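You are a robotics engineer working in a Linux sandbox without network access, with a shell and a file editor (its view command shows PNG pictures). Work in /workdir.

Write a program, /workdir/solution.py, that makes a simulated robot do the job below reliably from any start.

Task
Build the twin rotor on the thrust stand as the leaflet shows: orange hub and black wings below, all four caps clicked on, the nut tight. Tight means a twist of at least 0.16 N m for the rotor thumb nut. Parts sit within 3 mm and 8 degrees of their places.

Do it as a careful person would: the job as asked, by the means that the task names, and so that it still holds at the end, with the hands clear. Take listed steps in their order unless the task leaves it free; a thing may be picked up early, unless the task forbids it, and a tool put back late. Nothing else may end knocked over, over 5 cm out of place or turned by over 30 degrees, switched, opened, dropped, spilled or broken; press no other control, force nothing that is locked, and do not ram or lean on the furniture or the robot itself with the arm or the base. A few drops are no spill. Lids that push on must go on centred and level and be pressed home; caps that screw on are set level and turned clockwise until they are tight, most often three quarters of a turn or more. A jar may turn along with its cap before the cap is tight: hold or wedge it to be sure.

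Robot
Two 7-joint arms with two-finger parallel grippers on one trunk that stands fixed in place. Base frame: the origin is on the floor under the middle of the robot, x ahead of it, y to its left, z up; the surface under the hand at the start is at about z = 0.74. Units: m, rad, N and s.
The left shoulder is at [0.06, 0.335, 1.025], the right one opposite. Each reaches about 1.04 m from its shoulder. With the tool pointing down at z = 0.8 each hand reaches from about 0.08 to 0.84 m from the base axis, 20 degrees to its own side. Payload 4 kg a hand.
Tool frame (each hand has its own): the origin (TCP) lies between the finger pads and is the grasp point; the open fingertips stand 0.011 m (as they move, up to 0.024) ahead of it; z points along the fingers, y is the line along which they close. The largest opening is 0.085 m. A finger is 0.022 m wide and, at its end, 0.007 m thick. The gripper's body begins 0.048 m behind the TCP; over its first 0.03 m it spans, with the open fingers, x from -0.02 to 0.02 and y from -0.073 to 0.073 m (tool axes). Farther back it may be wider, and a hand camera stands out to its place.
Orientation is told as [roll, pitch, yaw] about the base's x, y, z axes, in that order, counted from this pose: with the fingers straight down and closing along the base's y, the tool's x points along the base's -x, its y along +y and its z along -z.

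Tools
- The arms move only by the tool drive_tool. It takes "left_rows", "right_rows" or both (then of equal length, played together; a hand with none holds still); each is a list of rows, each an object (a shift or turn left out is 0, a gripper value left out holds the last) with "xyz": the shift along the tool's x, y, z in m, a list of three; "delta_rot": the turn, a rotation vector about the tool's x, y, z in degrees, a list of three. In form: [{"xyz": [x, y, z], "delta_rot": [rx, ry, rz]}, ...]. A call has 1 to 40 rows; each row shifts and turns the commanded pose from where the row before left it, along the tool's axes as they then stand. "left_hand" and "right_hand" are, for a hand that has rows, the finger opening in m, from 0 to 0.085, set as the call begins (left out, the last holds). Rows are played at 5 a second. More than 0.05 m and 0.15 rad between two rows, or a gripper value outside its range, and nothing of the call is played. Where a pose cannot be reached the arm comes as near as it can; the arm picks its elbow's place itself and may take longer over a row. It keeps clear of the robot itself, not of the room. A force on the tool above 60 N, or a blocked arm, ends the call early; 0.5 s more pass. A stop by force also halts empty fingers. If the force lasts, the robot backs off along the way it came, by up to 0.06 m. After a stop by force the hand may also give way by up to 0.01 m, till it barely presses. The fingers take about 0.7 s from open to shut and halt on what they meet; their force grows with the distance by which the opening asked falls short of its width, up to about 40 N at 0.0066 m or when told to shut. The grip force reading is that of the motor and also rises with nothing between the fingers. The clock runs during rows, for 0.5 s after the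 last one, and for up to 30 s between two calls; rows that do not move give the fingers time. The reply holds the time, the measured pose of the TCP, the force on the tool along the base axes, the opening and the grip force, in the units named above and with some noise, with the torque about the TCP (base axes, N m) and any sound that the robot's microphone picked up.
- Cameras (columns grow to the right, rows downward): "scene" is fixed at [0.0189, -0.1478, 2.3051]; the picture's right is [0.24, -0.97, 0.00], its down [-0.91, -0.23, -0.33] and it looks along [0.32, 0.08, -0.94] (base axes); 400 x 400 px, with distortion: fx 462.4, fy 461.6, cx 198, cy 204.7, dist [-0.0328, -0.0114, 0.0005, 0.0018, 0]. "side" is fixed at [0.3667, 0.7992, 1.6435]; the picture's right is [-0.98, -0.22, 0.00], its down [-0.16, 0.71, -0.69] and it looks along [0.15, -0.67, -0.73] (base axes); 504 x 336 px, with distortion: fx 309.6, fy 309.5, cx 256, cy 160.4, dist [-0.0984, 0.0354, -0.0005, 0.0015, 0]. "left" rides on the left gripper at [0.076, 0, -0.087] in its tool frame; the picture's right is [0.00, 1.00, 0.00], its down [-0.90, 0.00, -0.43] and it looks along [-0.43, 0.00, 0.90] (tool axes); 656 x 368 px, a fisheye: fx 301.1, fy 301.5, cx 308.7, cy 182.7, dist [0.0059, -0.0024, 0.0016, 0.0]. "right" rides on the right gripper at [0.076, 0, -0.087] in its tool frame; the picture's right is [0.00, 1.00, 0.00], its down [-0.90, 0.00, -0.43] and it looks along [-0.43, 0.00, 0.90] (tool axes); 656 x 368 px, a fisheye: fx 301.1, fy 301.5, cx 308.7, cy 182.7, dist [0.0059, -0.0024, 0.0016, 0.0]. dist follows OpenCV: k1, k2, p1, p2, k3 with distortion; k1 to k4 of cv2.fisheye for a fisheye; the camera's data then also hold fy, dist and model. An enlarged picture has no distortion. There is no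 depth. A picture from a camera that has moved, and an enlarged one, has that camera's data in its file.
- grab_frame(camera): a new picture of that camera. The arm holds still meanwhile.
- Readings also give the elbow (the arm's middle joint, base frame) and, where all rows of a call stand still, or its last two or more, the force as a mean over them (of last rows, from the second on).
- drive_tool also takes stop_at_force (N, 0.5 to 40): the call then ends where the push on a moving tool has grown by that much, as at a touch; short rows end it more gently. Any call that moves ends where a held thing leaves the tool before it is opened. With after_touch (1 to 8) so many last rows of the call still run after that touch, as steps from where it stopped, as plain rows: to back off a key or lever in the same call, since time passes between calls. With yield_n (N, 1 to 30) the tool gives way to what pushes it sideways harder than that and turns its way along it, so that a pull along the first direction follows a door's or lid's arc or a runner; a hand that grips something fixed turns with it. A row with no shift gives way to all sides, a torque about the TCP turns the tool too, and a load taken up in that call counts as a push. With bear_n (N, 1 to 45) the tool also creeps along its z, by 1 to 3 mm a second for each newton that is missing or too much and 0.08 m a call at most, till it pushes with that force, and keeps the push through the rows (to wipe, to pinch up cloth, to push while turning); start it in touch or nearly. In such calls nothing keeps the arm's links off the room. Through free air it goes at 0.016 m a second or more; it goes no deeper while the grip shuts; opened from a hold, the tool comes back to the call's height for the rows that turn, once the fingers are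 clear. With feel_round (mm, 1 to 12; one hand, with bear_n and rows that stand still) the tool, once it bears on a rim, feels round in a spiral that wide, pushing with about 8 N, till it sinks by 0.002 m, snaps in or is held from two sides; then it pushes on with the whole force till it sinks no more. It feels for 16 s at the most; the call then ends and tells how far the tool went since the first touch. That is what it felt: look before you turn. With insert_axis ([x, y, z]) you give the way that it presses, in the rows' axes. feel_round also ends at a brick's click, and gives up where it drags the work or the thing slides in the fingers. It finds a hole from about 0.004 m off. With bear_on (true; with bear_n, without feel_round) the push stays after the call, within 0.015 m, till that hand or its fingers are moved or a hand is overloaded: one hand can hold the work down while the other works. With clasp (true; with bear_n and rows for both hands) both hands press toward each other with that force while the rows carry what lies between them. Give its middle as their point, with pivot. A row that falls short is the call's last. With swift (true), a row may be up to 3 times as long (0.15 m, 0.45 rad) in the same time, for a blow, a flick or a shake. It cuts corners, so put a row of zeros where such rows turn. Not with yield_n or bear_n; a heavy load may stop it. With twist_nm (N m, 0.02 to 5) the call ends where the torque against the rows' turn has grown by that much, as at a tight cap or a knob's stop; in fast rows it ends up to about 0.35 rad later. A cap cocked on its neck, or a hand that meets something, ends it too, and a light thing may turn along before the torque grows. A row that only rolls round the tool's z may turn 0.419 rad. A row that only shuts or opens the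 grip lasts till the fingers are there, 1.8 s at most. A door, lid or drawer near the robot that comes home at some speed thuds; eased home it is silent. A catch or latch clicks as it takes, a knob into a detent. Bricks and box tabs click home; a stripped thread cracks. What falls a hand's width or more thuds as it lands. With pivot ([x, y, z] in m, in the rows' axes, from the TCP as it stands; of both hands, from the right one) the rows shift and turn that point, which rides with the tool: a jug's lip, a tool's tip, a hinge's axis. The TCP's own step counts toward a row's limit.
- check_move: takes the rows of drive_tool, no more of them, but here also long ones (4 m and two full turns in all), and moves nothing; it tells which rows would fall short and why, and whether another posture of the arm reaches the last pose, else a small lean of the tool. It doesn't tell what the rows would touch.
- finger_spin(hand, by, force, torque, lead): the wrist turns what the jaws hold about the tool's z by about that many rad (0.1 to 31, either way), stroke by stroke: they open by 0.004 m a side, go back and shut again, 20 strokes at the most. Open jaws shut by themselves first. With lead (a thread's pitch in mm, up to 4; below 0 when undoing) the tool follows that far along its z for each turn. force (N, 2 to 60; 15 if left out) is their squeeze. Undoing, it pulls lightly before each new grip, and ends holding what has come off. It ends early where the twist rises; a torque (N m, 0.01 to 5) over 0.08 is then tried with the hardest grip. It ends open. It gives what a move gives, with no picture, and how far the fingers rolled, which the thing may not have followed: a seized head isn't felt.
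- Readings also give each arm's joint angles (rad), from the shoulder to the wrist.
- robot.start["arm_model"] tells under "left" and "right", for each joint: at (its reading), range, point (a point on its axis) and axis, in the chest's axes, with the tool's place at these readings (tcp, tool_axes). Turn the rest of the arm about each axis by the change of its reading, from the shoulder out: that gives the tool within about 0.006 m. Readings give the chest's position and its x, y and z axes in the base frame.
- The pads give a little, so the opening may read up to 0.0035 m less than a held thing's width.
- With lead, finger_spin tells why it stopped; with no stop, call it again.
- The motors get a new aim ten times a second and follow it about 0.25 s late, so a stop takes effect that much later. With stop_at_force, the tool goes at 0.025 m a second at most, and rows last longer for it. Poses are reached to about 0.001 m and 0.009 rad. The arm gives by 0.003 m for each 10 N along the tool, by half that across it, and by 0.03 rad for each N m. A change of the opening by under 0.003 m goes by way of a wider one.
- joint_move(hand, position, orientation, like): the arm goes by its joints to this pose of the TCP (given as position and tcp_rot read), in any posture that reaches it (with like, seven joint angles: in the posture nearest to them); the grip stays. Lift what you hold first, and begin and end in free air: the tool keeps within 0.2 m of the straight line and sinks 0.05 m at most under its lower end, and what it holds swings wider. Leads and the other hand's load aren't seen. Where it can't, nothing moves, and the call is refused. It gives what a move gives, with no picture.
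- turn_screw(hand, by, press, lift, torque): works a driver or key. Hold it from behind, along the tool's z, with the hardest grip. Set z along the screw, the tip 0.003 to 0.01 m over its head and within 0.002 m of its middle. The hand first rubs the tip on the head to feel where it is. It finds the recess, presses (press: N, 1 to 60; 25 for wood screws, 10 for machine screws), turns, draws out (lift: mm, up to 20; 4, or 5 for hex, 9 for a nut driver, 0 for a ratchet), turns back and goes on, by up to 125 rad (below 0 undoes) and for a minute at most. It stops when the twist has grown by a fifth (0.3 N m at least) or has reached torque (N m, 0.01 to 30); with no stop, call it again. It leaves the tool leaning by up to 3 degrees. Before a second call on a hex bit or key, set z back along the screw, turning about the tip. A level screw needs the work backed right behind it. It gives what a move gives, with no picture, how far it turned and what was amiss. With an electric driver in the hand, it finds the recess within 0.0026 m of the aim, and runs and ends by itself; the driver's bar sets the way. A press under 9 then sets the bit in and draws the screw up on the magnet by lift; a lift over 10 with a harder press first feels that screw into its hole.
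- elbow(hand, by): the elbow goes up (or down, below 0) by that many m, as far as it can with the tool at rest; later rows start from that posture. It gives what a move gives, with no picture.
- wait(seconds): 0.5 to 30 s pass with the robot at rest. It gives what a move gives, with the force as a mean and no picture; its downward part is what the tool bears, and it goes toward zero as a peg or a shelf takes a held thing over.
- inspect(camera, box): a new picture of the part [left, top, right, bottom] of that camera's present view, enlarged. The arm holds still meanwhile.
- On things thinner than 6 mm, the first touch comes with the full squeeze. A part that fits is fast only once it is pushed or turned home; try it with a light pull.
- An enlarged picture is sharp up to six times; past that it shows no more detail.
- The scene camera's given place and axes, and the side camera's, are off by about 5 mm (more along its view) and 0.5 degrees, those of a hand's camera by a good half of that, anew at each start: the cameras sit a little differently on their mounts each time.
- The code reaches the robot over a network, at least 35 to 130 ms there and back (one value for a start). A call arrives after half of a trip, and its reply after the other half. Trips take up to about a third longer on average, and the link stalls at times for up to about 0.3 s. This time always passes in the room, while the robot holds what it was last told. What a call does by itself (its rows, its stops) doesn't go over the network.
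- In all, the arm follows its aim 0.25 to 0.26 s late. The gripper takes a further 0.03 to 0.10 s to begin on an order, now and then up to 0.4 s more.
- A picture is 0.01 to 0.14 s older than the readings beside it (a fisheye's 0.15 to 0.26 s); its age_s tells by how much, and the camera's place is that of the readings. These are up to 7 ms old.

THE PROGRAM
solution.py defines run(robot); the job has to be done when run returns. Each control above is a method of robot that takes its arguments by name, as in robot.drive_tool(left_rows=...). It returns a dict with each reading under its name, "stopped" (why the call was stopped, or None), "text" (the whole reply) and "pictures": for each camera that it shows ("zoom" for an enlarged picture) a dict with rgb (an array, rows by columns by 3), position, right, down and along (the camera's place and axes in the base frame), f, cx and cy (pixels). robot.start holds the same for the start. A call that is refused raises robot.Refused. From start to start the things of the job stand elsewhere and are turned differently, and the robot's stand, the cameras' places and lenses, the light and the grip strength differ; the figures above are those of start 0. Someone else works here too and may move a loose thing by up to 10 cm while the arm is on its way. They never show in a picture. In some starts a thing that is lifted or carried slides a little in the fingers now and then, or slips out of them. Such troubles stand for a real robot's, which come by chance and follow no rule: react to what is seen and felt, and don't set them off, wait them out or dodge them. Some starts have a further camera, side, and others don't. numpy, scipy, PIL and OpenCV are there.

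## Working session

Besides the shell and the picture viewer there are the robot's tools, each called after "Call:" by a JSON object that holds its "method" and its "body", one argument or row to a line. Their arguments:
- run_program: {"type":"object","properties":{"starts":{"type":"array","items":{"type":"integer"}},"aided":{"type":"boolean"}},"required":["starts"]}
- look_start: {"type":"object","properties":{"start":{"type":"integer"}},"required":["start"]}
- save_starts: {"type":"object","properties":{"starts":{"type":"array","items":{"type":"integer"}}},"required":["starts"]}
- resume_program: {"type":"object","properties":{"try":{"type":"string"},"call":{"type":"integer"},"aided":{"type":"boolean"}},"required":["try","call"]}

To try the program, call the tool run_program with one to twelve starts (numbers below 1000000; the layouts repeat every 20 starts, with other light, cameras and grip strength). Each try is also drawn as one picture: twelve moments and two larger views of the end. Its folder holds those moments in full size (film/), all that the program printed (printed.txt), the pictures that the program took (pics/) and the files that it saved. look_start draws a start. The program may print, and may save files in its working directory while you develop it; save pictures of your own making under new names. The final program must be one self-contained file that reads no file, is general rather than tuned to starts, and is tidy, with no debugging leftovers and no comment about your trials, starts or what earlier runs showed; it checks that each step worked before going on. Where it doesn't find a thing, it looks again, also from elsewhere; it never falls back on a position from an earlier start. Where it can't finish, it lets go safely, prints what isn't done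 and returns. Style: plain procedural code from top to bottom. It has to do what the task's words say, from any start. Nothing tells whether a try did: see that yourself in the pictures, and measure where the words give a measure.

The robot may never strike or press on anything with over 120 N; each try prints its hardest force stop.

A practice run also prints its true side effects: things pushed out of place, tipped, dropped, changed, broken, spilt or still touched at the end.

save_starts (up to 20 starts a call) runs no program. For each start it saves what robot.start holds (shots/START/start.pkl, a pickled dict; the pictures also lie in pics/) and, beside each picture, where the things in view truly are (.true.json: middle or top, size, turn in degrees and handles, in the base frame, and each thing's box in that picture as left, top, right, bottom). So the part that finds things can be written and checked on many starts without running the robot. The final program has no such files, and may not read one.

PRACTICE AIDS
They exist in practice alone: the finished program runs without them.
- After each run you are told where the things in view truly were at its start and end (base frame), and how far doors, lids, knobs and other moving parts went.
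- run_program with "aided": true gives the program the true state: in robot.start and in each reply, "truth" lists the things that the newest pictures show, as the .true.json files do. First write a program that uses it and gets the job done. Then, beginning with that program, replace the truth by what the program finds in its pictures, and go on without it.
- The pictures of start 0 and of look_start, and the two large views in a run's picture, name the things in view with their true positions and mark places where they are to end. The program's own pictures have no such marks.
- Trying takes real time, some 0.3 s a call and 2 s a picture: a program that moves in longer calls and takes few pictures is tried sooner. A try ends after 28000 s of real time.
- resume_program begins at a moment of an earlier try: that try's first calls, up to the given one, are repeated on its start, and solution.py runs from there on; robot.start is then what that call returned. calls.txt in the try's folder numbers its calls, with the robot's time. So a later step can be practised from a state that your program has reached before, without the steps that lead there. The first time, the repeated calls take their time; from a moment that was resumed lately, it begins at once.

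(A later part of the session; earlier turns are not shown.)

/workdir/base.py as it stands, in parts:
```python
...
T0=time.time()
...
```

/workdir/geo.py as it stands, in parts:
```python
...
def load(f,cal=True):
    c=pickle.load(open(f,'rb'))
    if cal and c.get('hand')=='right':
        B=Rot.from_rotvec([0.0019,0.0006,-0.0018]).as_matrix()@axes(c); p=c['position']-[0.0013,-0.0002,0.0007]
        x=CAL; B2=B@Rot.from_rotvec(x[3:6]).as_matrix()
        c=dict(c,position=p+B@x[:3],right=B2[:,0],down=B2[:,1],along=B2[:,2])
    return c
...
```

View /workdir/mont.png

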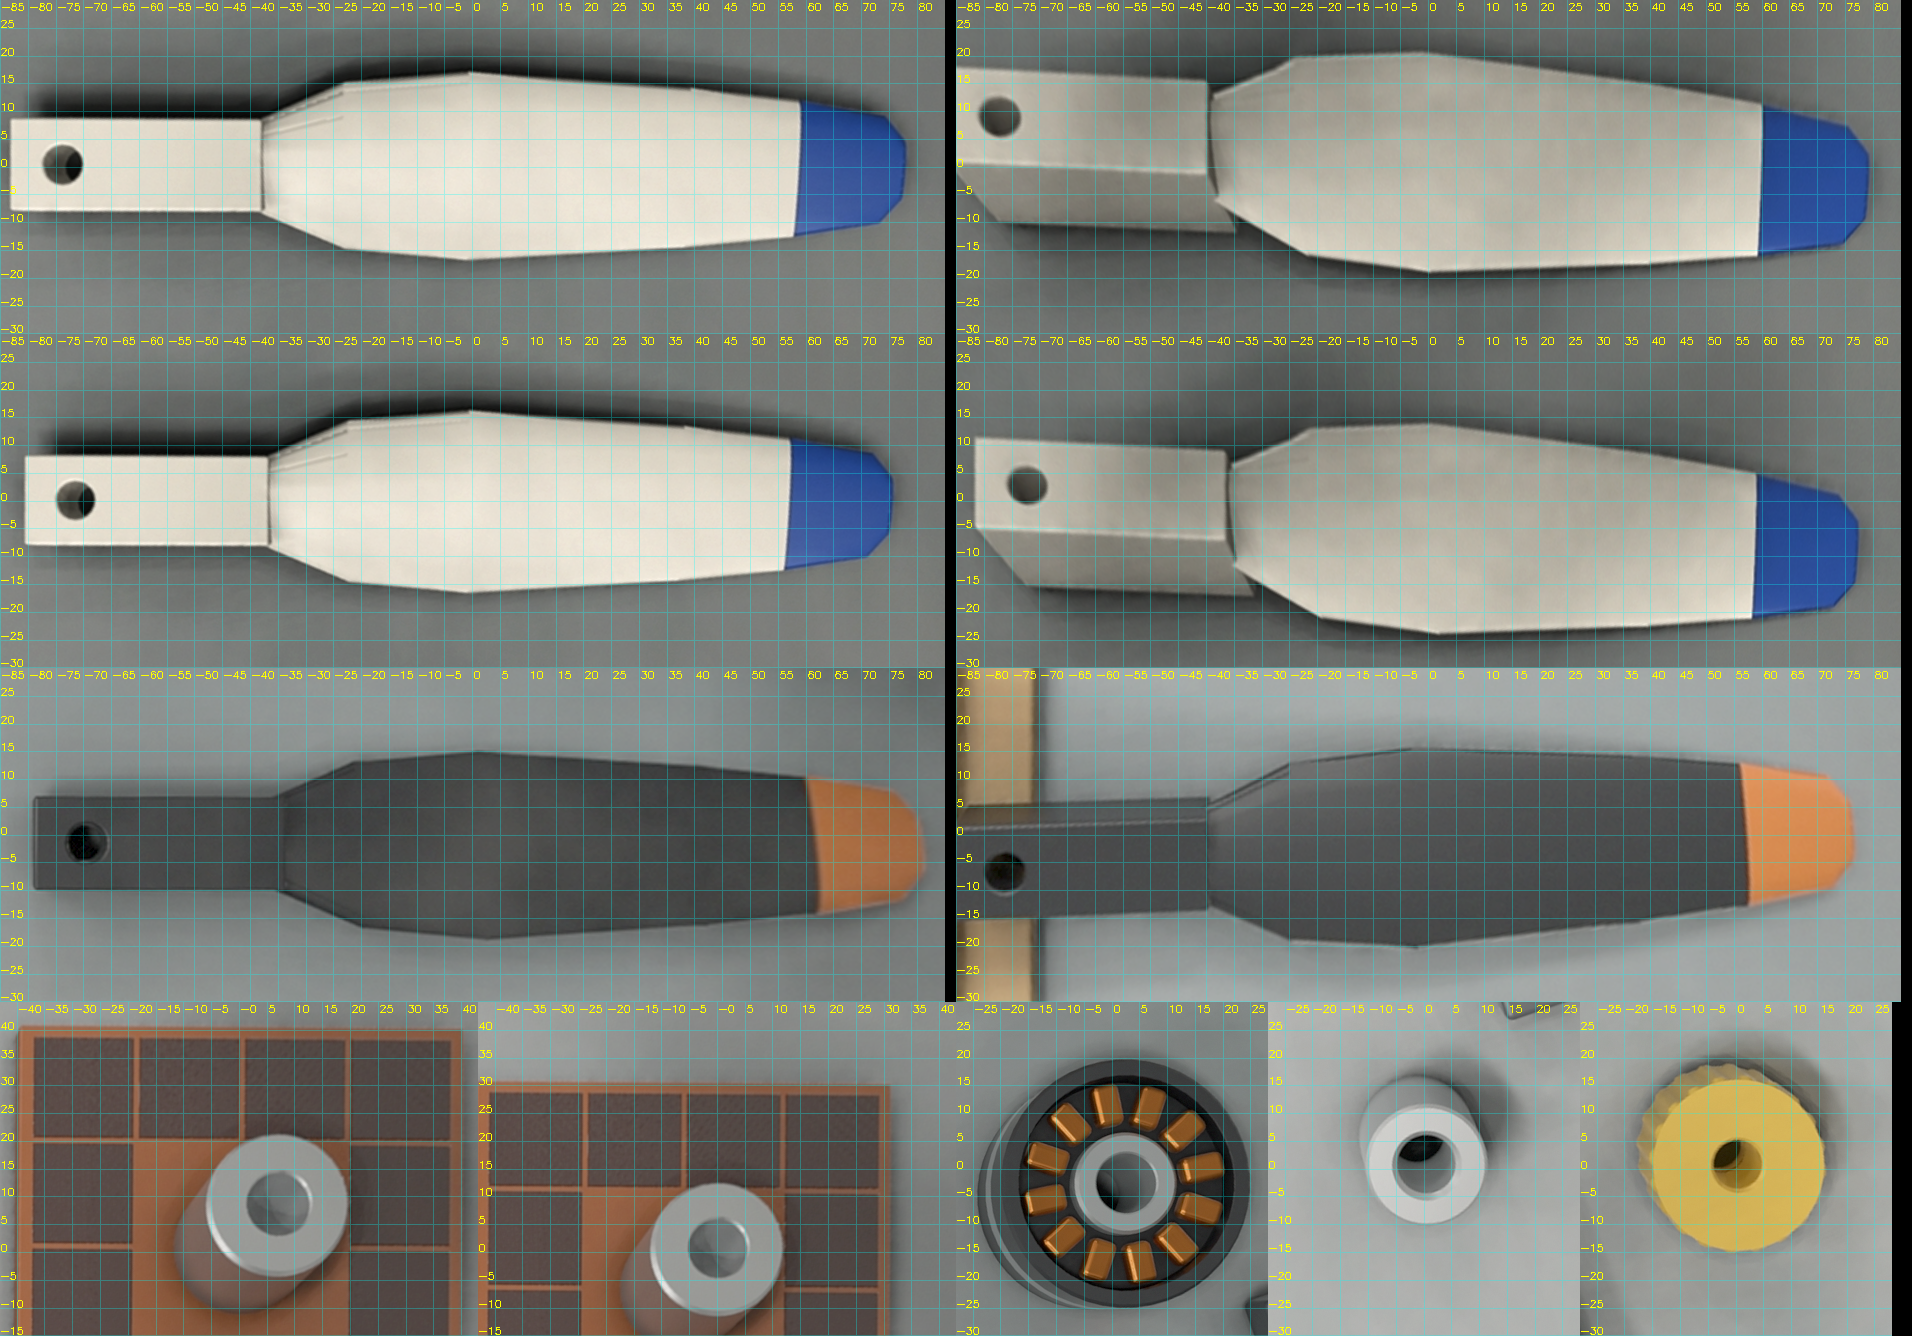

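```bash
mkdir -p /workdir/src; cd /workdir/src; cat > a_head.py <<'E'
"""Builds the twin rotor on the thrust stand, in the order of the leaflet.

The hand cameras survey the table and are calibrated on the stand's four screws. Each part is
then located by fitting its edges, gripped, measured again in the fingers, lowered onto the
shaft or its pin under force control, and checked in a picture before the next one is taken.

A pose is [x, y, z, roll, pitch, yaw]; a frame is a 4 x 4 matrix. A part's own frame has its
origin at the bottom of its bore. Units are m, rad and N.
"""
import cv2
import numpy as np
from scipy import ndimage
from scipy.optimize import least_squares
from scipy.spatial.transform import Rotation

MM = 0.001
DEG = np.pi / 180
HANDS = ("left", "right")
SIDE = {"left": 1, "right": -1}
TABLE = 0.74

world = {}
arms = {hand: {} for hand in HANDS}


# ---------------------------------------------------------------- frames

def wrap(angle, period=2 * np.pi):
    return (angle + period / 2) % period - period / 2


def unit(vectors):
    return vectors / (np.linalg.norm(vectors, axis=-1, keepdims=True) + 1e-12)


def frame(x=0.0, y=0.0, z=0.0, roll=0.0, pitch=0.0, yaw=0.0):
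    """The frame of a pose; arrays give a stack of frames."""
    values = np.stack(np.broadcast_arrays(x, y, z, roll, pitch, yaw), -1).astype(float)
    result = np.zeros(values.shape[:-1] + (4, 4))
    turns = Rotation.from_euler("xyz", values[..., 3:].reshape(-1, 3)).as_matrix()
    result[..., :3, :3] = turns.reshape(values.shape[:-1] + (3, 3))
    result[..., :3, 3] = values[..., :3]
    result[..., 3, 3] = 1
    return result


def inverse(place):
    return np.linalg.inv(place)


def carried(place, points):
    """Points given in a frame, expressed in that frame's parent."""
    return points @ np.swapaxes(place[..., :3, :3], -1, -2) + place[..., None, :3, 3]


def heading(place):
    return np.arctan2(place[..., 1, 0], place[..., 0, 0])


def lean(place):
    return np.arccos(np.clip(place[..., 2, 2], -1, 1))


def gap(first, second):
    """Horizontal distance between the origins of two frames."""
    return np.linalg.norm(first[..., :2, 3] - second[..., :2, 3], axis=-1)


FINGERS_DOWN = np.diag([-1.0, 1.0, -1.0, 1.0])


def tool_frame(pose):
    return frame(*np.moveaxis(np.asarray(pose, float), -1, 0)) @ FINGERS_DOWN


def tool_pose(place, yaw_near=0.0):
    """The pose of a tool frame, with the yaw wound to lie nearest to yaw_near."""
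    turns = (place @ FINGERS_DOWN)[..., :3, :3]
    angles = Rotation.from_matrix(turns.reshape(-1, 3, 3)).as_euler("xyz")
    angles = angles.reshape(turns.shape[:-1])
    angles[..., 2] = yaw_near + wrap(angles[..., 2] - yaw_near)
    return np.concatenate([place[..., :3, 3], angles], -1)


def shifted(pose, dx=0.0, dy=0.0, dz=0.0):
    result = np.array(pose, float)
    result[..., 0] += dx
    result[..., 1] += dy
    result[..., 2] += dz
    return result
E
cat > b_shapes.py <<'E'


# ---------------------------------------------------------------- shapes (given in mm)

def post(radius, bottom, top, x=0.0, y=0.0):
    return "post", np.array([x, y, radius, bottom, top]) * MM


def block(x0, x1, y0, y1, z0, z1):
    return "block", np.sort([[x0, y0, z0], [x1, y1, z1]], axis=0) * MM


def ring(radius, z, x=0.0, y=0.0):
    """Points and tangents along a level circle."""
    angles = np.linspace(0, 2 * np.pi, int(16 + 2.5 * radius), endpoint=False)
    cos, sin = np.cos(angles), np.sin(angles)
    points = np.c_[x + radius * cos, y + radius * sin, np.full(len(angles), z)] * MM
    return points, np.c_[-sin, cos, np.zeros(len(angles))]


def line(*corners):
    """Points and tangents along straight pieces from corner to corner."""
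    corners = np.array(corners, float)
    points, tangents = [], []
    for start, end in zip(corners, corners[1:]):
        count = max(1, int(np.linalg.norm(end - start) / 2.2))
        points.append(start + np.outer((np.arange(count) + 0.5) / count, end - start))
        tangents.append(np.tile(unit(end - start), (count, 1)))
    return np.vstack(points) * MM, np.vstack(tangents)


def block_edges(solid):
    (x0, y0, z0), (x1, y1, z1) = solid[1] / MM
    corners = [(x0, y0), (x1, y0), (x1, y1), (x0, y1)]
    rims = [line(*[(x, y, z) for x, y in corners + corners[:1]]) for z in (z0, z1)]
    return rims + [line((x, y, z0), (x, y, z1)) for x, y in corners]


def shape(solids, marks=(), plain=()):
    """Solids show their edges and hide others, marks are further edges, plain solids only hide."""
    edges = list(marks)
    for solid in solids:
        if solid[0] == "block":
            edges += block_edges(solid)
        else:
            x, y, radius, bottom, top = solid[1] / MM
            edges += [ring(radius, bottom, x, y), ring(radius, top, x, y)]
    return {"solids": list(solids) + list(plain),
            "posts": [size for kind, size in solids if kind == "post"],
            "points": np.vstack([edge[0] for edge in edges]),
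            "tangents": np.vstack([edge[1] for edge in edges])}


PIN_RADIUS, PIN_TOP, HUB_FLOOR, ROOT_HEIGHT = 30 * MM, 28 * MM, 6 * MM, 10 * MM
BLADE = [(35.5, 8.2, 5.0, 0.0), (50, 14.5, 5.0, 3.0), (72, 16.5, 5.0, 2.0),
         (111, 14.0, 5.0, 1.5), (130, 11.8, 5.0, 1.0), (146, 9.3, 5.0, 1.0), (150, 5.0, 5.0, 0.5)]


def wing_shape(twist):
    """BLADE lists distance from the bore, half width, height and the rise of the leading edge."""
    left = [(x, half, z + twist * rise) for x, half, z, rise in BLADE]
    right = [(x, -half, z - twist * rise) for x, half, z, rise in BLADE]
    top = ROOT_HEIGHT / MM
    return shape([block(-9, 35, -8, 8, 0, top)],
                 [ring(3.5, top), line(*left, *right[::-1]), line(left[4], right[4])])


def hub_shape():
    walls = [block(22 * a, 46 * a, 8.7 * b, 11.3 * b, 6, 14) for a in (-1, 1) for b in (-1, 1)]
    pins = [post(3, 6, 27, x) for x in (-30, 30)]
    return shape([post(11, 6, 33.7), block(-46, 46, -11.3, 11.3, 0, 6)] + walls + pins,
                 [ring(5.5, 34)])


def panel_shape():
    cells = [line((-38, -38, 3), (38, -38, 3), (38, 38, 3), (-38, 38, 3), (-38, -38, 3))]
    return shape([post(12, 3, 15.7), block(-40, 40, -40, 40, 0, 3)], [ring(5.5, 16)] + cells)


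SHAPES = {
    "motor": shape([post(22, 0.3, 19.7)], [ring(5.5, 20), ring(9, 20), ring(19, 20)]),
    "spacer": shape([post(11, 0.3, 19.7)], [ring(5.7, 20)]),
    "cap": shape([post(8, 0.3, 13.7)]),
    "nut": shape([post(15.7, 0, 16)], [ring(4.5, 16)]),
    "panel": panel_shape(),
    "orange hub": hub_shape(),
    "blue hub": hub_shape(),
    "black wing": wing_shape(1),
    "white wing": wing_shape(-1),
}

SCREWS = np.array([[x, y, 15.5] for x in (-44, 44) for y in (-64, 64)]) * MM
FLANGE, SHOULDER, SHAFT_TIP = 40 * MM, 184 * MM, 198.5 * MM
STAND = shape([block(-55, 55, -75, 75, 0, 12), block(-14, 14, -32, 32, 12, 34), post(20, 34, 40)],
              [ring(radius, 15.5, x, y) for x, y, _ in SCREWS / MM for radius in (2.2, 4.7)],
              [post(5, 40, SHAFT_TIP / MM)])


def tip_reach(opening):
    """How far the fingertips stand ahead of the tool's origin."""
    return np.sqrt(0.05715 ** 2 - (opening / 2 - 0.0051) ** 2) - 0.0325


def finger_solids(opening):
    tip, half = tip_reach(opening) / MM, opening / 2 / MM
    solids = []
    for side in (-1, 1):
        solids += [block(-11, 11, side * half, side * (half + 7), tip - 38, tip),
                   block(-11, 11, side * (half + 7), side * (half + 14), tip - 44, tip - 6),
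                   block(-15, 15, side * half, side * (half + 32), tip - 58, tip - 39),
                   block(-20, 20, side * min(half, 9), side * 68, -85, tip - 56)]
    return solids


HAND_SOLIDS = [block(-20, 20, -42, 42, -100, -48), post(38, -350, -98),
               block(-55, -30, -17, 17, -123, -82), block(62, 99, -15, 15, -118, -82),
               block(35, 65, -8, 8, -128, -100), block(30, 80, -48, 48, -176, -134)]


def hidden(solids, points, eye, swell):
    """Which points are out of the eye's sight behind the solids, grown all round by swell."""
    rays = eye - points
    rays[np.abs(rays) < 1e-9] = 1e-9
    result = np.zeros(len(points), bool)
    for kind, size in solids:
        if kind == "block":
            cuts = np.stack([size[0] - swell - points, size[1] + swell - points]) / rays
            enter, leave = cuts.min(0).max(1), cuts.max(0).min(1)
        else:
            offset, flat = points[:, :2] - size[:2], rays[:, :2]
            a, b = (flat ** 2).sum(1), (offset * flat).sum(1)
            root = np.sqrt(np.maximum(
                b * b - a * ((offset ** 2).sum(1) - (size[2] + swell) ** 2), 0))
            cuts = (np.array([[size[3] - swell], [size[4] + swell]]) - points[:, 2]) / rays[:, 2]
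            enter = np.maximum((-b - root) / a, cuts.min(0))
            leave = np.minimum((-b + root) / a, cuts.max(0))
        result |= np.maximum(enter, 0) < np.minimum(leave, 1)
    return result
E
cat > d_fit.py <<'E'


# ---------------------------------------------------------------- fitting a shape's edges

def pixels(picture, points):
    """Where points of the base frame appear in a picture."""
    local = (points - picture["frame"][:3, 3]) @ picture["frame"][:3, :3]
    return picture["centre"] + picture["f"] * local[..., :2] / np.maximum(local[..., 2:], 1e-3)


def in_picture(picture, spots, border=3):
    rows, columns = picture["image"].shape[:2]
    return ((spots > border) & (spots < np.array([columns, rows]) - 1 - border)).all(-1)


def sample(image, spots):
    spots = spots.astype(np.float32)
    return cv2.remap(image, spots[..., 0], spots[..., 1], cv2.INTER_LINEAR,
                     borderMode=cv2.BORDER_REPLICATE)


def pixel_size(picture, place):
    depth = (place[:3, 3] - picture["frame"][:3, 3]) @ picture["frame"][:3, 2]
    return max(depth, 0.05) / picture["f"]


def visible_edges(model, place, picture, screens):
    """The edge points that a picture can show (in the part's frame), and their image normals."""
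    eye = picture["frame"][None, :3, 3]
    local_eye = carried(inverse(place), eye)[0]
    edges = [(model["points"], model["tangents"])]
    for x, y, radius, bottom, top in model["posts"]:
        away = local_eye[:2] - (x, y)
        spread = np.arccos(min(1.0, radius / np.linalg.norm(away)))
        for angle in np.arctan2(away[1], away[0]) + np.array([-spread, spread]):
            flank = np.array([x + radius * np.cos(angle), y + radius * np.sin(angle)]) / MM
            edges.append(line((*flank, bottom / MM), (*flank, top / MM)))
    points, tangents = (np.vstack(column) for column in zip(*edges))
    sight = unit(local_eye - points)
    keep = np.linalg.norm(np.cross(sight, tangents), axis=1) > 0.3
    keep &= ~hidden(model["solids"], points, local_eye, -0.1 * MM)
    placed = carried(place, points)
    for solids, where in list(screens) + picture["screens"]:
        back = inverse(where)
        keep &= ~hidden(solids, carried(back, placed), carried(back, eye)[0], 0.3 * MM)
    spots = pixels(picture, placed)
    keep &= in_picture(picture, spots)
    along = unit(pixels(picture, carried(place, points + 1e-4 * tangents)) - spots)
    return points[keep], np.c_[-along[:, 1], along[:, 0]][keep]


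def nearest_edges(picture, spots, normals, span):
    """Offset along each normal to the strongest edge within span pixels, and its strength."""
    offsets = np.arange(-int(span) - 3, int(span) + 4)
    along = np.c_[normals[:, 1], -normals[:, 0]]
    across = spots[:, None] + offsets[:, None] * normals[:, None]
    profile = sum(sample(picture["tones"], across + k * along[:, None]) for k in (-1.5, 0, 1.5)) / 3
    slope = np.linalg.norm(ndimage.gaussian_filter1d(profile, 0.9, axis=1, order=1), axis=2)
    peaks = (slope[:, 1:-1] >= slope[:, :-2]) & (slope[:, 1:-1] > slope[:, 2:])
    worth = peaks * slope[:, 1:-1] * np.exp(-(offsets[1:-1] / span) ** 2)
    best, rows = worth.argmax(1) + 1, np.arange(len(spots))
    before, peak, after = (slope[rows, best + k] for k in (-1, 0, 1))
    fine = np.clip(0.5 * (before - after) / np.minimum(before - 2 * peak + after, -1e-6), -1, 1)
    return offsets[best] + fine, peak * peaks[rows, best - 1]


def fit(model, place, pictures, sigma, screens=(), prior=None, pivot=None,
        spans=(2.5, 1.5, 1.0, 0.6, 0.6)):
    """Moves a shape onto the edges in the pictures; returns its frame and the share of edges seen.

    sigma is how far (mm, degrees) it may be from prior, along the axes of the frame pivot;
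    spans are the search widths in mm, one for each round.
    """
    prior = place if prior is None else prior
    pivot = prior if pivot is None else pivot
    sigma = np.array(sigma, float) * np.repeat([MM, DEG], 3) + 1e-7
    base = inverse(pivot) @ prior
    start = inverse(pivot) @ place @ inverse(base)
    change = np.r_[start[:3, 3], Rotation.from_matrix(start[:3, :3]).as_euler("xyz")]
    nudges = np.vstack([np.zeros(6), 1e-5 * np.eye(6)])
    share = 0.0
    for span in spans:
        places = pivot @ frame(*(change + nudges).T) @ base
        slopes, misses, strengths, sizes = [], [], [], []
        for picture in pictures:
            points, normals = visible_edges(model, places[0], picture, screens)
            if len(points):
                size = pixel_size(picture, places[0])
                spots = pixels(picture, carried(places, points))
                miss, strength = nearest_edges(picture, spots[0], normals,
                                               max(2.0, span * MM / size))
                slopes.append(((spots[1:] - spots[0]) * normals).sum(2).T * size / 1e-5)
                misses.append(miss * size)
                strengths.append(strength)
                sizes.append(np.full(len(points), size))
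        if sum(map(len, misses)) < 12:
            return place, 0.0
        slope, miss, strength, size = map(np.concatenate, (slopes, misses, strengths, sizes))
        noise = np.maximum(0.25 * span * MM, 0.6 * size)
        step = np.zeros(6)
        for _ in range(5):
            left = miss - slope @ step
            weight = strength / (strength + 0.02) / (1 + (left / noise) ** 2) / (4 * noise) ** 2
            step = np.linalg.solve(slope.T * weight @ slope + np.diag(sigma ** -2),
                                   slope.T @ (weight * miss) - change / sigma ** 2)
        change = change + step
        share = np.mean((np.abs(left) < np.maximum(0.45 * MM, 1.2 * size)) & (strength > 0.008))
    return pivot @ frame(*change) @ base, share


def best_places(model, places, pictures, step, screens=(), count=1):
    """Those of many frames, about step apart, whose edges match the pictures best."""
    middle = places[len(places) // 2]
    total = np.zeros(len(places))
    for picture in pictures:
        points, normals = visible_edges(model, middle, picture, screens)
        if len(points) < 12:
            continue
        every = len(points) // 120 + 1
        points, normals = points[::every], normals[::every].astype(np.float32)
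        blur = max(0.8, 0.45 * step / pixel_size(picture, middle))
        smooth = cv2.GaussianBlur(picture["tones"], (0, 0), blur)
        spots = pixels(picture, carried(places, points))
        ahead, behind = (sample(smooth, spots + k * blur * normals) for k in (1, -1))
        contrast = np.linalg.norm(ahead - behind, axis=2) * in_picture(picture, spots)
        total += (contrast / (contrast + 0.06)).mean(1)
    return places[np.argsort(-total)[:count]]


def grid(*ranges):
    """Frames on a grid; each of the six ranges is 0 or (reach, step), in mm or degrees."""
    axes = [np.arange(-(span[0] // span[1]), span[0] // span[1] + 1) * span[1] * scale
            if span else np.zeros(1) for span, scale in zip(ranges, np.repeat([MM, DEG], 3))]
    return frame(*(values.ravel() for values in np.meshgrid(*axes, indexing="ij")))
E
cd ..; cat > devutil.py <<'E'
def overlay(model, place, picture, screens=(), colour=(0,255,0), im=None):
    im = picture['image'].copy() if im is None else im
    pts, _ = visible_edges(model, place, picture, screens)
    for u, v in pixels(picture, carried(place, pts)):
        cv2.circle(im, (int(round(u*16)), int(round(v*16))), 14, colour, -1, cv2.LINE_AA, 4)
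    return im
def show(ims, cols=None, size=None, name='/workdir/mont.png'):
    if size: ims=[cv2.resize(i,None,fx=size/max(i.shape[:2]),fy=size/max(i.shape[:2]),interpolation=cv2.INTER_AREA) for i in ims]
    cols=cols or len(ims); H=max(i.shape[0] for i in ims); W=max(i.shape[1] for i in ims)
    ims=[np.pad(i,((0,H-i.shape[0]),(0,W-i.shape[1]),(0,0))) for i in ims]
    while len(ims)%cols: ims.append(ims[0]*0)
    cv2.imwrite(name,np.vstack([np.hstack(ims[i:i+cols]) for i in range(0,len(ims),cols)])[:,:,::-1])
def fmt(T):
    return '[%.1f %.1f %.1f | %.1f %.1f %.1f]' % (*(T[:3,3]*1000), *Rotation.from_matrix(T[:3,:3]).as_euler('xyz',degrees=True))
E
cat > dims.py <<'E'
for f in ('src/a_head.py','src/b_shapes.py','src/d_fit.py','devutil.py'): exec(open(f).read())
import geo
np.set_printoptions(precision=2,suppress=True,linewidth=170)
def pic(f):
    c=geo.load('runs/'+f+'.pkl'); F=np.eye(4); F[:3,:3]=geo.axes(c); F[:3,3]=c['position']
    return dict(frame=F,f=c['f'],centre=np.array([c['cx'],c['cy']]),image=c['rgb'],tones=np.sqrt(c['rgb'].astype(np.float32)/255),screens=[])
if __name__=='__main__':
    P=[pic(f'007_start0/q0{k}') for k in 'abcd']
    m=SHAPES['blue hub']; T0=frame(.614,-.453,.74,0,0,102*DEG)
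    T,s=fit(m,T0,P,[5,5,5,2,2,3]); print(fmt(T),s)
    for p in P:
        T1,s=fit(m,T,[p],[5,5,5,2,2,3]); print('  ',fmt(T1),s)
    ims=[overlay(m,T,p) for p in P]
    P=[pic(f'007_start0/q1{k}') for k in 'ab']
    m=SHAPES['white wing']; T0=frame(.443,-.418,.744,0,3*DEG,-115*DEG)@frame(-.0705,0,-.005)
    T,s=fit(m,T0,P,[5,5,5,5,3,3],spans=(4,3,2,1.5,1,1)); print(fmt(T),s)
    ims+=[overlay(m,T,p) for p in P]
    show(ims,3)
E
python3 dims.py
```

```text
[614.4 -453.2 741.2 | 0.4 -0.1 102.4] 0.7706155632984901
   [614.0 -453.4 738.9 | 0.5 0.0 102.4] 0.9116161616161617
   [615.7 -453.3 740.7 | -0.4 -0.0 102.0] 0.88
   [614.1 -454.5 739.4 | 0.3 -0.0 102.4] 0.893569844789357
   [614.3 -453.4 739.4 | -0.2 -0.1 102.4] 0.9025
[473.6 -354.0 743.1 | 3.2 1.2 -115.2] 0.5568181818181818
```

View /workdir/mont.png

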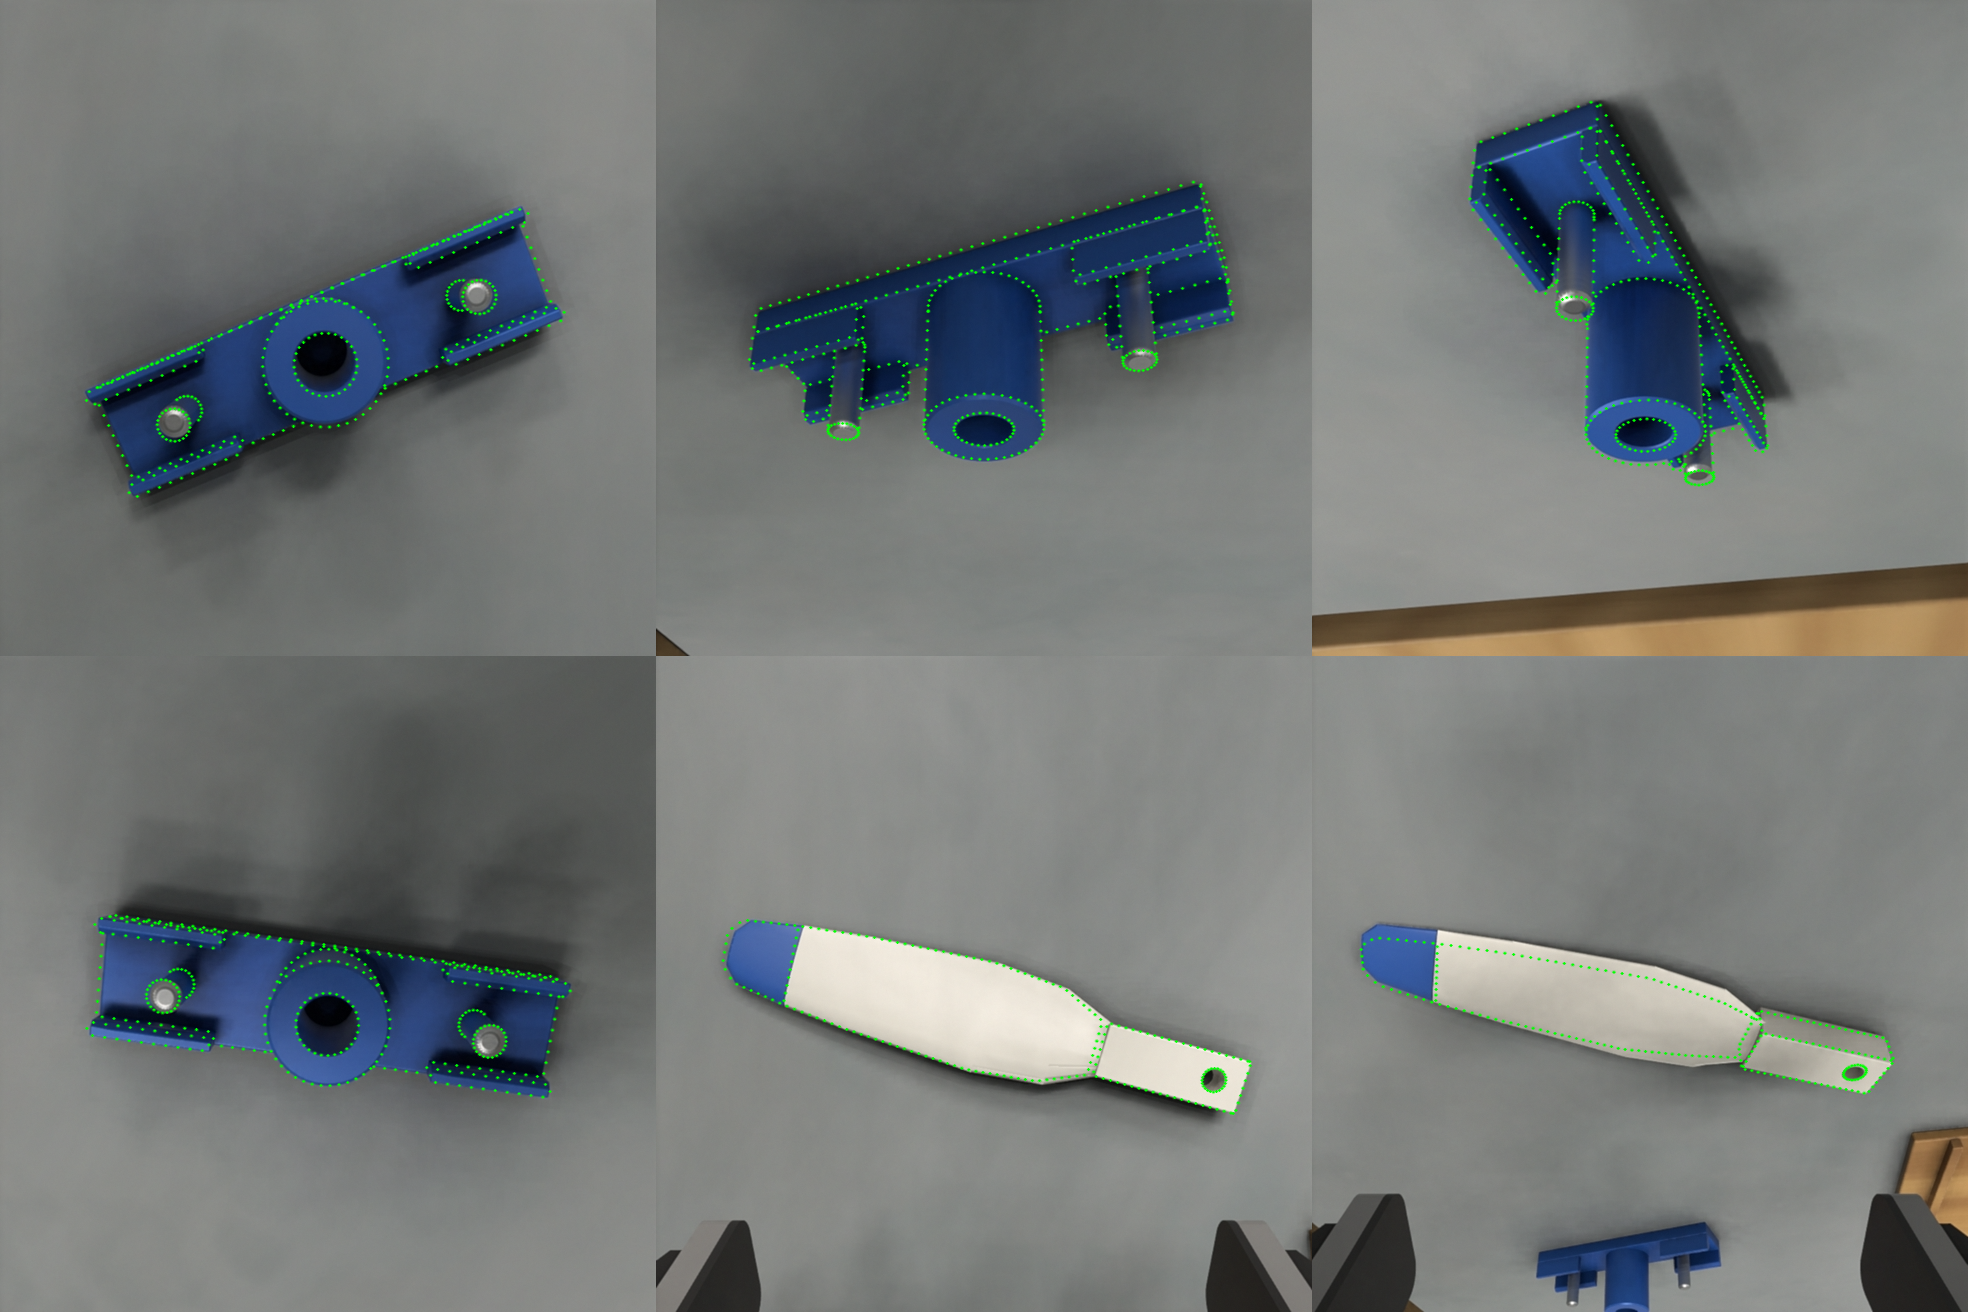

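```bash
cd /workdir; ls; ls src runs; cat src/a_head.py; cat src/b_shapes.py
```

```text
ba.py
ba2.py
base.py
calR0.npy
devutil.py
dims.py
geo.py
kin.py
m.py
mont.png
mont.py
mont2.png
pics
runs
shots
solution.py
src
start0
tr.py
runs:
002_start0
003_start0
004_start0
005_start0
006_start0
007_start0
008_start0

src:
a_head.py
b_shapes.py
d_fit.py
"""Builds the twin rotor on the thrust stand, in the order of the leaflet.

The hand cameras survey the table and are calibrated on the stand's four screws. Each part is
then located by fitting its edges, gripped, measured again in the fingers, lowered onto the
shaft or its pin under force control, and checked in a picture before the next one is taken.

A pose is [x, y, z, roll, pitch, yaw]; a frame is a 4 x 4 matrix. A part's own frame has its
origin at the bottom of its bore. Units are m, rad and N.
"""
import cv2
import numpy as np
from scipy import ndimage
from scipy.optimize import least_squares
from scipy.spatial.transform import Rotation

MM = 0.001
DEG = np.pi / 180
HANDS = ("left", "right")
SIDE = {"left": 1, "right": -1}
TABLE = 0.74

world = {}
arms = {hand: {} for hand in HANDS}


# ---------------------------------------------------------------- frames

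def wrap(angle, period=2 * np.pi):
    return (angle + period / 2) % period - period / 2


def unit(vectors):
    return vectors / (np.linalg.norm(vectors, axis=-1, keepdims=True) + 1e-12)


def frame(x=0.0, y=0.0, z=0.0, roll=0.0, pitch=0.0, yaw=0.0):
    """The frame of a pose; arrays give a stack of frames."""
    values = np.stack(np.broadcast_arrays(x, y, z, roll, pitch, yaw), -1).astype(float)
    result = np.zeros(values.shape[:-1] + (4, 4))
    turns = Rotation.from_euler("xyz", values[..., 3:].reshape(-1, 3)).as_matrix()
    result[..., :3, :3] = turns.reshape(values.shape[:-1] + (3, 3))
    result[..., :3, 3] = values[..., :3]
    result[..., 3, 3] = 1
    return result


def inverse(place):
    return np.linalg.inv(place)


def carried(place, points):
    """Points given in a frame, expressed in that frame's parent."""
    return points @ np.swapaxes(place[..., :3, :3], -1, -2) + place[..., None, :3, 3]


def heading(place):
    return np.arctan2(place[..., 1, 0], place[..., 0, 0])


def lean(place):
    return np.arccos(np.clip(place[..., 2, 2], -1, 1))


def gap(first, second):
    """Horizontal distance between the origins of two frames."""
    return np.linalg.norm(first[..., :2, 3] - second[..., :2, 3], axis=-1)


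FINGERS_DOWN = np.diag([-1.0, 1.0, -1.0, 1.0])


def tool_frame(pose):
    return frame(*np.moveaxis(np.asarray(pose, float), -1, 0)) @ FINGERS_DOWN


def tool_pose(place, yaw_near=0.0):
    """The pose of a tool frame, with the yaw wound to lie nearest to yaw_near."""
    turns = (place @ FINGERS_DOWN)[..., :3, :3]
    angles = Rotation.from_matrix(turns.reshape(-1, 3, 3)).as_euler("xyz")
    angles = angles.reshape(turns.shape[:-1])
    angles[..., 2] = yaw_near + wrap(angles[..., 2] - yaw_near)
    return np.concatenate([place[..., :3, 3], angles], -1)


def shifted(pose, dx=0.0, dy=0.0, dz=0.0):
    result = np.array(pose, float)
    result[..., 0] += dx
    result[..., 1] += dy
    result[..., 2] += dz
    return result


# ---------------------------------------------------------------- shapes (given in mm)

def post(radius, bottom, top, x=0.0, y=0.0):
    return "post", np.array([x, y, radius, bottom, top]) * MM


def block(x0, x1, y0, y1, z0, z1):
    return "block", np.sort([[x0, y0, z0], [x1, y1, z1]], axis=0) * MM


def ring(radius, z, x=0.0, y=0.0):
    """Points and tangents along a level circle."""
    angles = np.linspace(0, 2 * np.pi, int(16 + 2.5 * radius), endpoint=False)
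    cos, sin = np.cos(angles), np.sin(angles)
    points = np.c_[x + radius * cos, y + radius * sin, np.full(len(angles), z)] * MM
    return points, np.c_[-sin, cos, np.zeros(len(angles))]


def line(*corners):
    """Points and tangents along straight pieces from corner to corner."""
    corners = np.array(corners, float)
    points, tangents = [], []
    for start, end in zip(corners, corners[1:]):
        count = max(1, int(np.linalg.norm(end - start) / 2.2))
        points.append(start + np.outer((np.arange(count) + 0.5) / count, end - start))
        tangents.append(np.tile(unit(end - start), (count, 1)))
    return np.vstack(points) * MM, np.vstack(tangents)


def block_edges(solid):
    (x0, y0, z0), (x1, y1, z1) = solid[1] / MM
    corners = [(x0, y0), (x1, y0), (x1, y1), (x0, y1)]
    rims = [line(*[(x, y, z) for x, y in corners + corners[:1]]) for z in (z0, z1)]
    return rims + [line((x, y, z0), (x, y, z1)) for x, y in corners]


def shape(solids, marks=(), plain=()):
    """Solids show their edges and hide others, marks are further edges, plain solids only hide."""
    edges = list(marks)
    for solid in solids:
        if solid[0] == "block":
            edges += block_edges(solid)
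        else:
            x, y, radius, bottom, top = solid[1] / MM
            edges += [ring(radius, bottom, x, y), ring(radius, top, x, y)]
    return {"solids": list(solids) + list(plain),
            "posts": [size for kind, size in solids if kind == "post"],
            "points": np.vstack([edge[0] for edge in edges]),
            "tangents": np.vstack([edge[1] for edge in edges])}


PIN_RADIUS, PIN_TOP, HUB_FLOOR, ROOT_HEIGHT = 30 * MM, 28 * MM, 6 * MM, 10 * MM
BLADE = [(35.5, 8.2, 5.0, 0.0), (50, 14.5, 5.0, 3.0), (72, 16.5, 5.0, 2.0),
         (111, 14.0, 5.0, 1.5), (130, 11.8, 5.0, 1.0), (146, 9.3, 5.0, 1.0), (150, 5.0, 5.0, 0.5)]


def wing_shape(twist):
    """BLADE lists distance from the bore, half width, height and the rise of the leading edge."""
    left = [(x, half, z + twist * rise) for x, half, z, rise in BLADE]
    right = [(x, -half, z - twist * rise) for x, half, z, rise in BLADE]
    top = ROOT_HEIGHT / MM
    return shape([block(-9, 35, -8, 8, 0, top)],
                 [ring(3.5, top), line(*left, *right[::-1]), line(left[4], right[4])])


def hub_shape():
    walls = [block(22 * a, 46 * a, 8.7 * b, 11.3 * b, 6, 14) for a in (-1, 1) for b in (-1, 1)]
    pins = [post(3, 6, 27, x) for x in (-30, 30)]
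    return shape([post(11, 6, 33.7), block(-46, 46, -11.3, 11.3, 0, 6)] + walls + pins,
                 [ring(5.5, 34)])


def panel_shape():
    cells = [line((-38, -38, 3), (38, -38, 3), (38, 38, 3), (-38, 38, 3), (-38, -38, 3))]
    return shape([post(12, 3, 15.7), block(-40, 40, -40, 40, 0, 3)], [ring(5.5, 16)] + cells)


SHAPES = {
    "motor": shape([post(22, 0.3, 19.7)], [ring(5.5, 20), ring(9, 20), ring(19, 20)]),
    "spacer": shape([post(11, 0.3, 19.7)], [ring(5.7, 20)]),
    "cap": shape([post(8, 0.3, 13.7)]),
    "nut": shape([post(15.7, 0, 16)], [ring(4.5, 16)]),
    "panel": panel_shape(),
    "orange hub": hub_shape(),
    "blue hub": hub_shape(),
    "black wing": wing_shape(1),
    "white wing": wing_shape(-1),
}

SCREWS = np.array([[x, y, 15.5] for x in (-44, 44) for y in (-64, 64)]) * MM
FLANGE, SHOULDER, SHAFT_TIP = 40 * MM, 184 * MM, 198.5 * MM
STAND = shape([block(-55, 55, -75, 75, 0, 12), block(-14, 14, -32, 32, 12, 34), post(20, 34, 40)],
              [ring(radius, 15.5, x, y) for x, y, _ in SCREWS / MM for radius in (2.2, 4.7)],
              [post(5, 40, SHAFT_TIP / MM)])


def tip_reach(opening):
    """How far the fingertips stand ahead of the tool's origin."""
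    return np.sqrt(0.05715 ** 2 - (opening / 2 - 0.0051) ** 2) - 0.0325


def finger_solids(opening):
    tip, half = tip_reach(opening) / MM, opening / 2 / MM
    solids = []
    for side in (-1, 1):
        solids += [block(-11, 11, side * half, side * (half + 7), tip - 38, tip),
                   block(-11, 11, side * (half + 7), side * (half + 14), tip - 44, tip - 6),
                   block(-15, 15, side * half, side * (half + 32), tip - 58, tip - 39),
                   block(-20, 20, side * min(half, 9), side * 68, -85, tip - 56)]
    return solids


HAND_SOLIDS = [block(-20, 20, -42, 42, -100, -48), post(38, -350, -98),
               block(-55, -30, -17, 17, -123, -82), block(62, 99, -15, 15, -118, -82),
               block(35, 65, -8, 8, -128, -100), block(30, 80, -48, 48, -176, -134)]


def hidden(solids, points, eye, swell):
    """Which points are out of the eye's sight behind the solids, grown all round by swell."""
    rays = eye - points
    rays[np.abs(rays) < 1e-9] = 1e-9
    result = np.zeros(len(points), bool)
    for kind, size in solids:
        if kind == "block":
            cuts = np.stack([size[0] - swell - points, size[1] + swell - points]) / rays
            enter, leave = cuts.min(0).max(1), cuts.max(0).min(1)
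        else:
            offset, flat = points[:, :2] - size[:2], rays[:, :2]
            a, b = (flat ** 2).sum(1), (offset * flat).sum(1)
            root = np.sqrt(np.maximum(
                b * b - a * ((offset ** 2).sum(1) - (size[2] + swell) ** 2), 0))
            cuts = (np.array([[size[3] - swell], [size[4] + swell]]) - points[:, 2]) / rays[:, 2]
            enter = np.maximum((-b - root) / a, cuts.min(0))
            leave = np.minimum((-b + root) / a, cuts.max(0))
        result |= np.maximum(enter, 0) < np.minimum(leave, 1)
    return result
```

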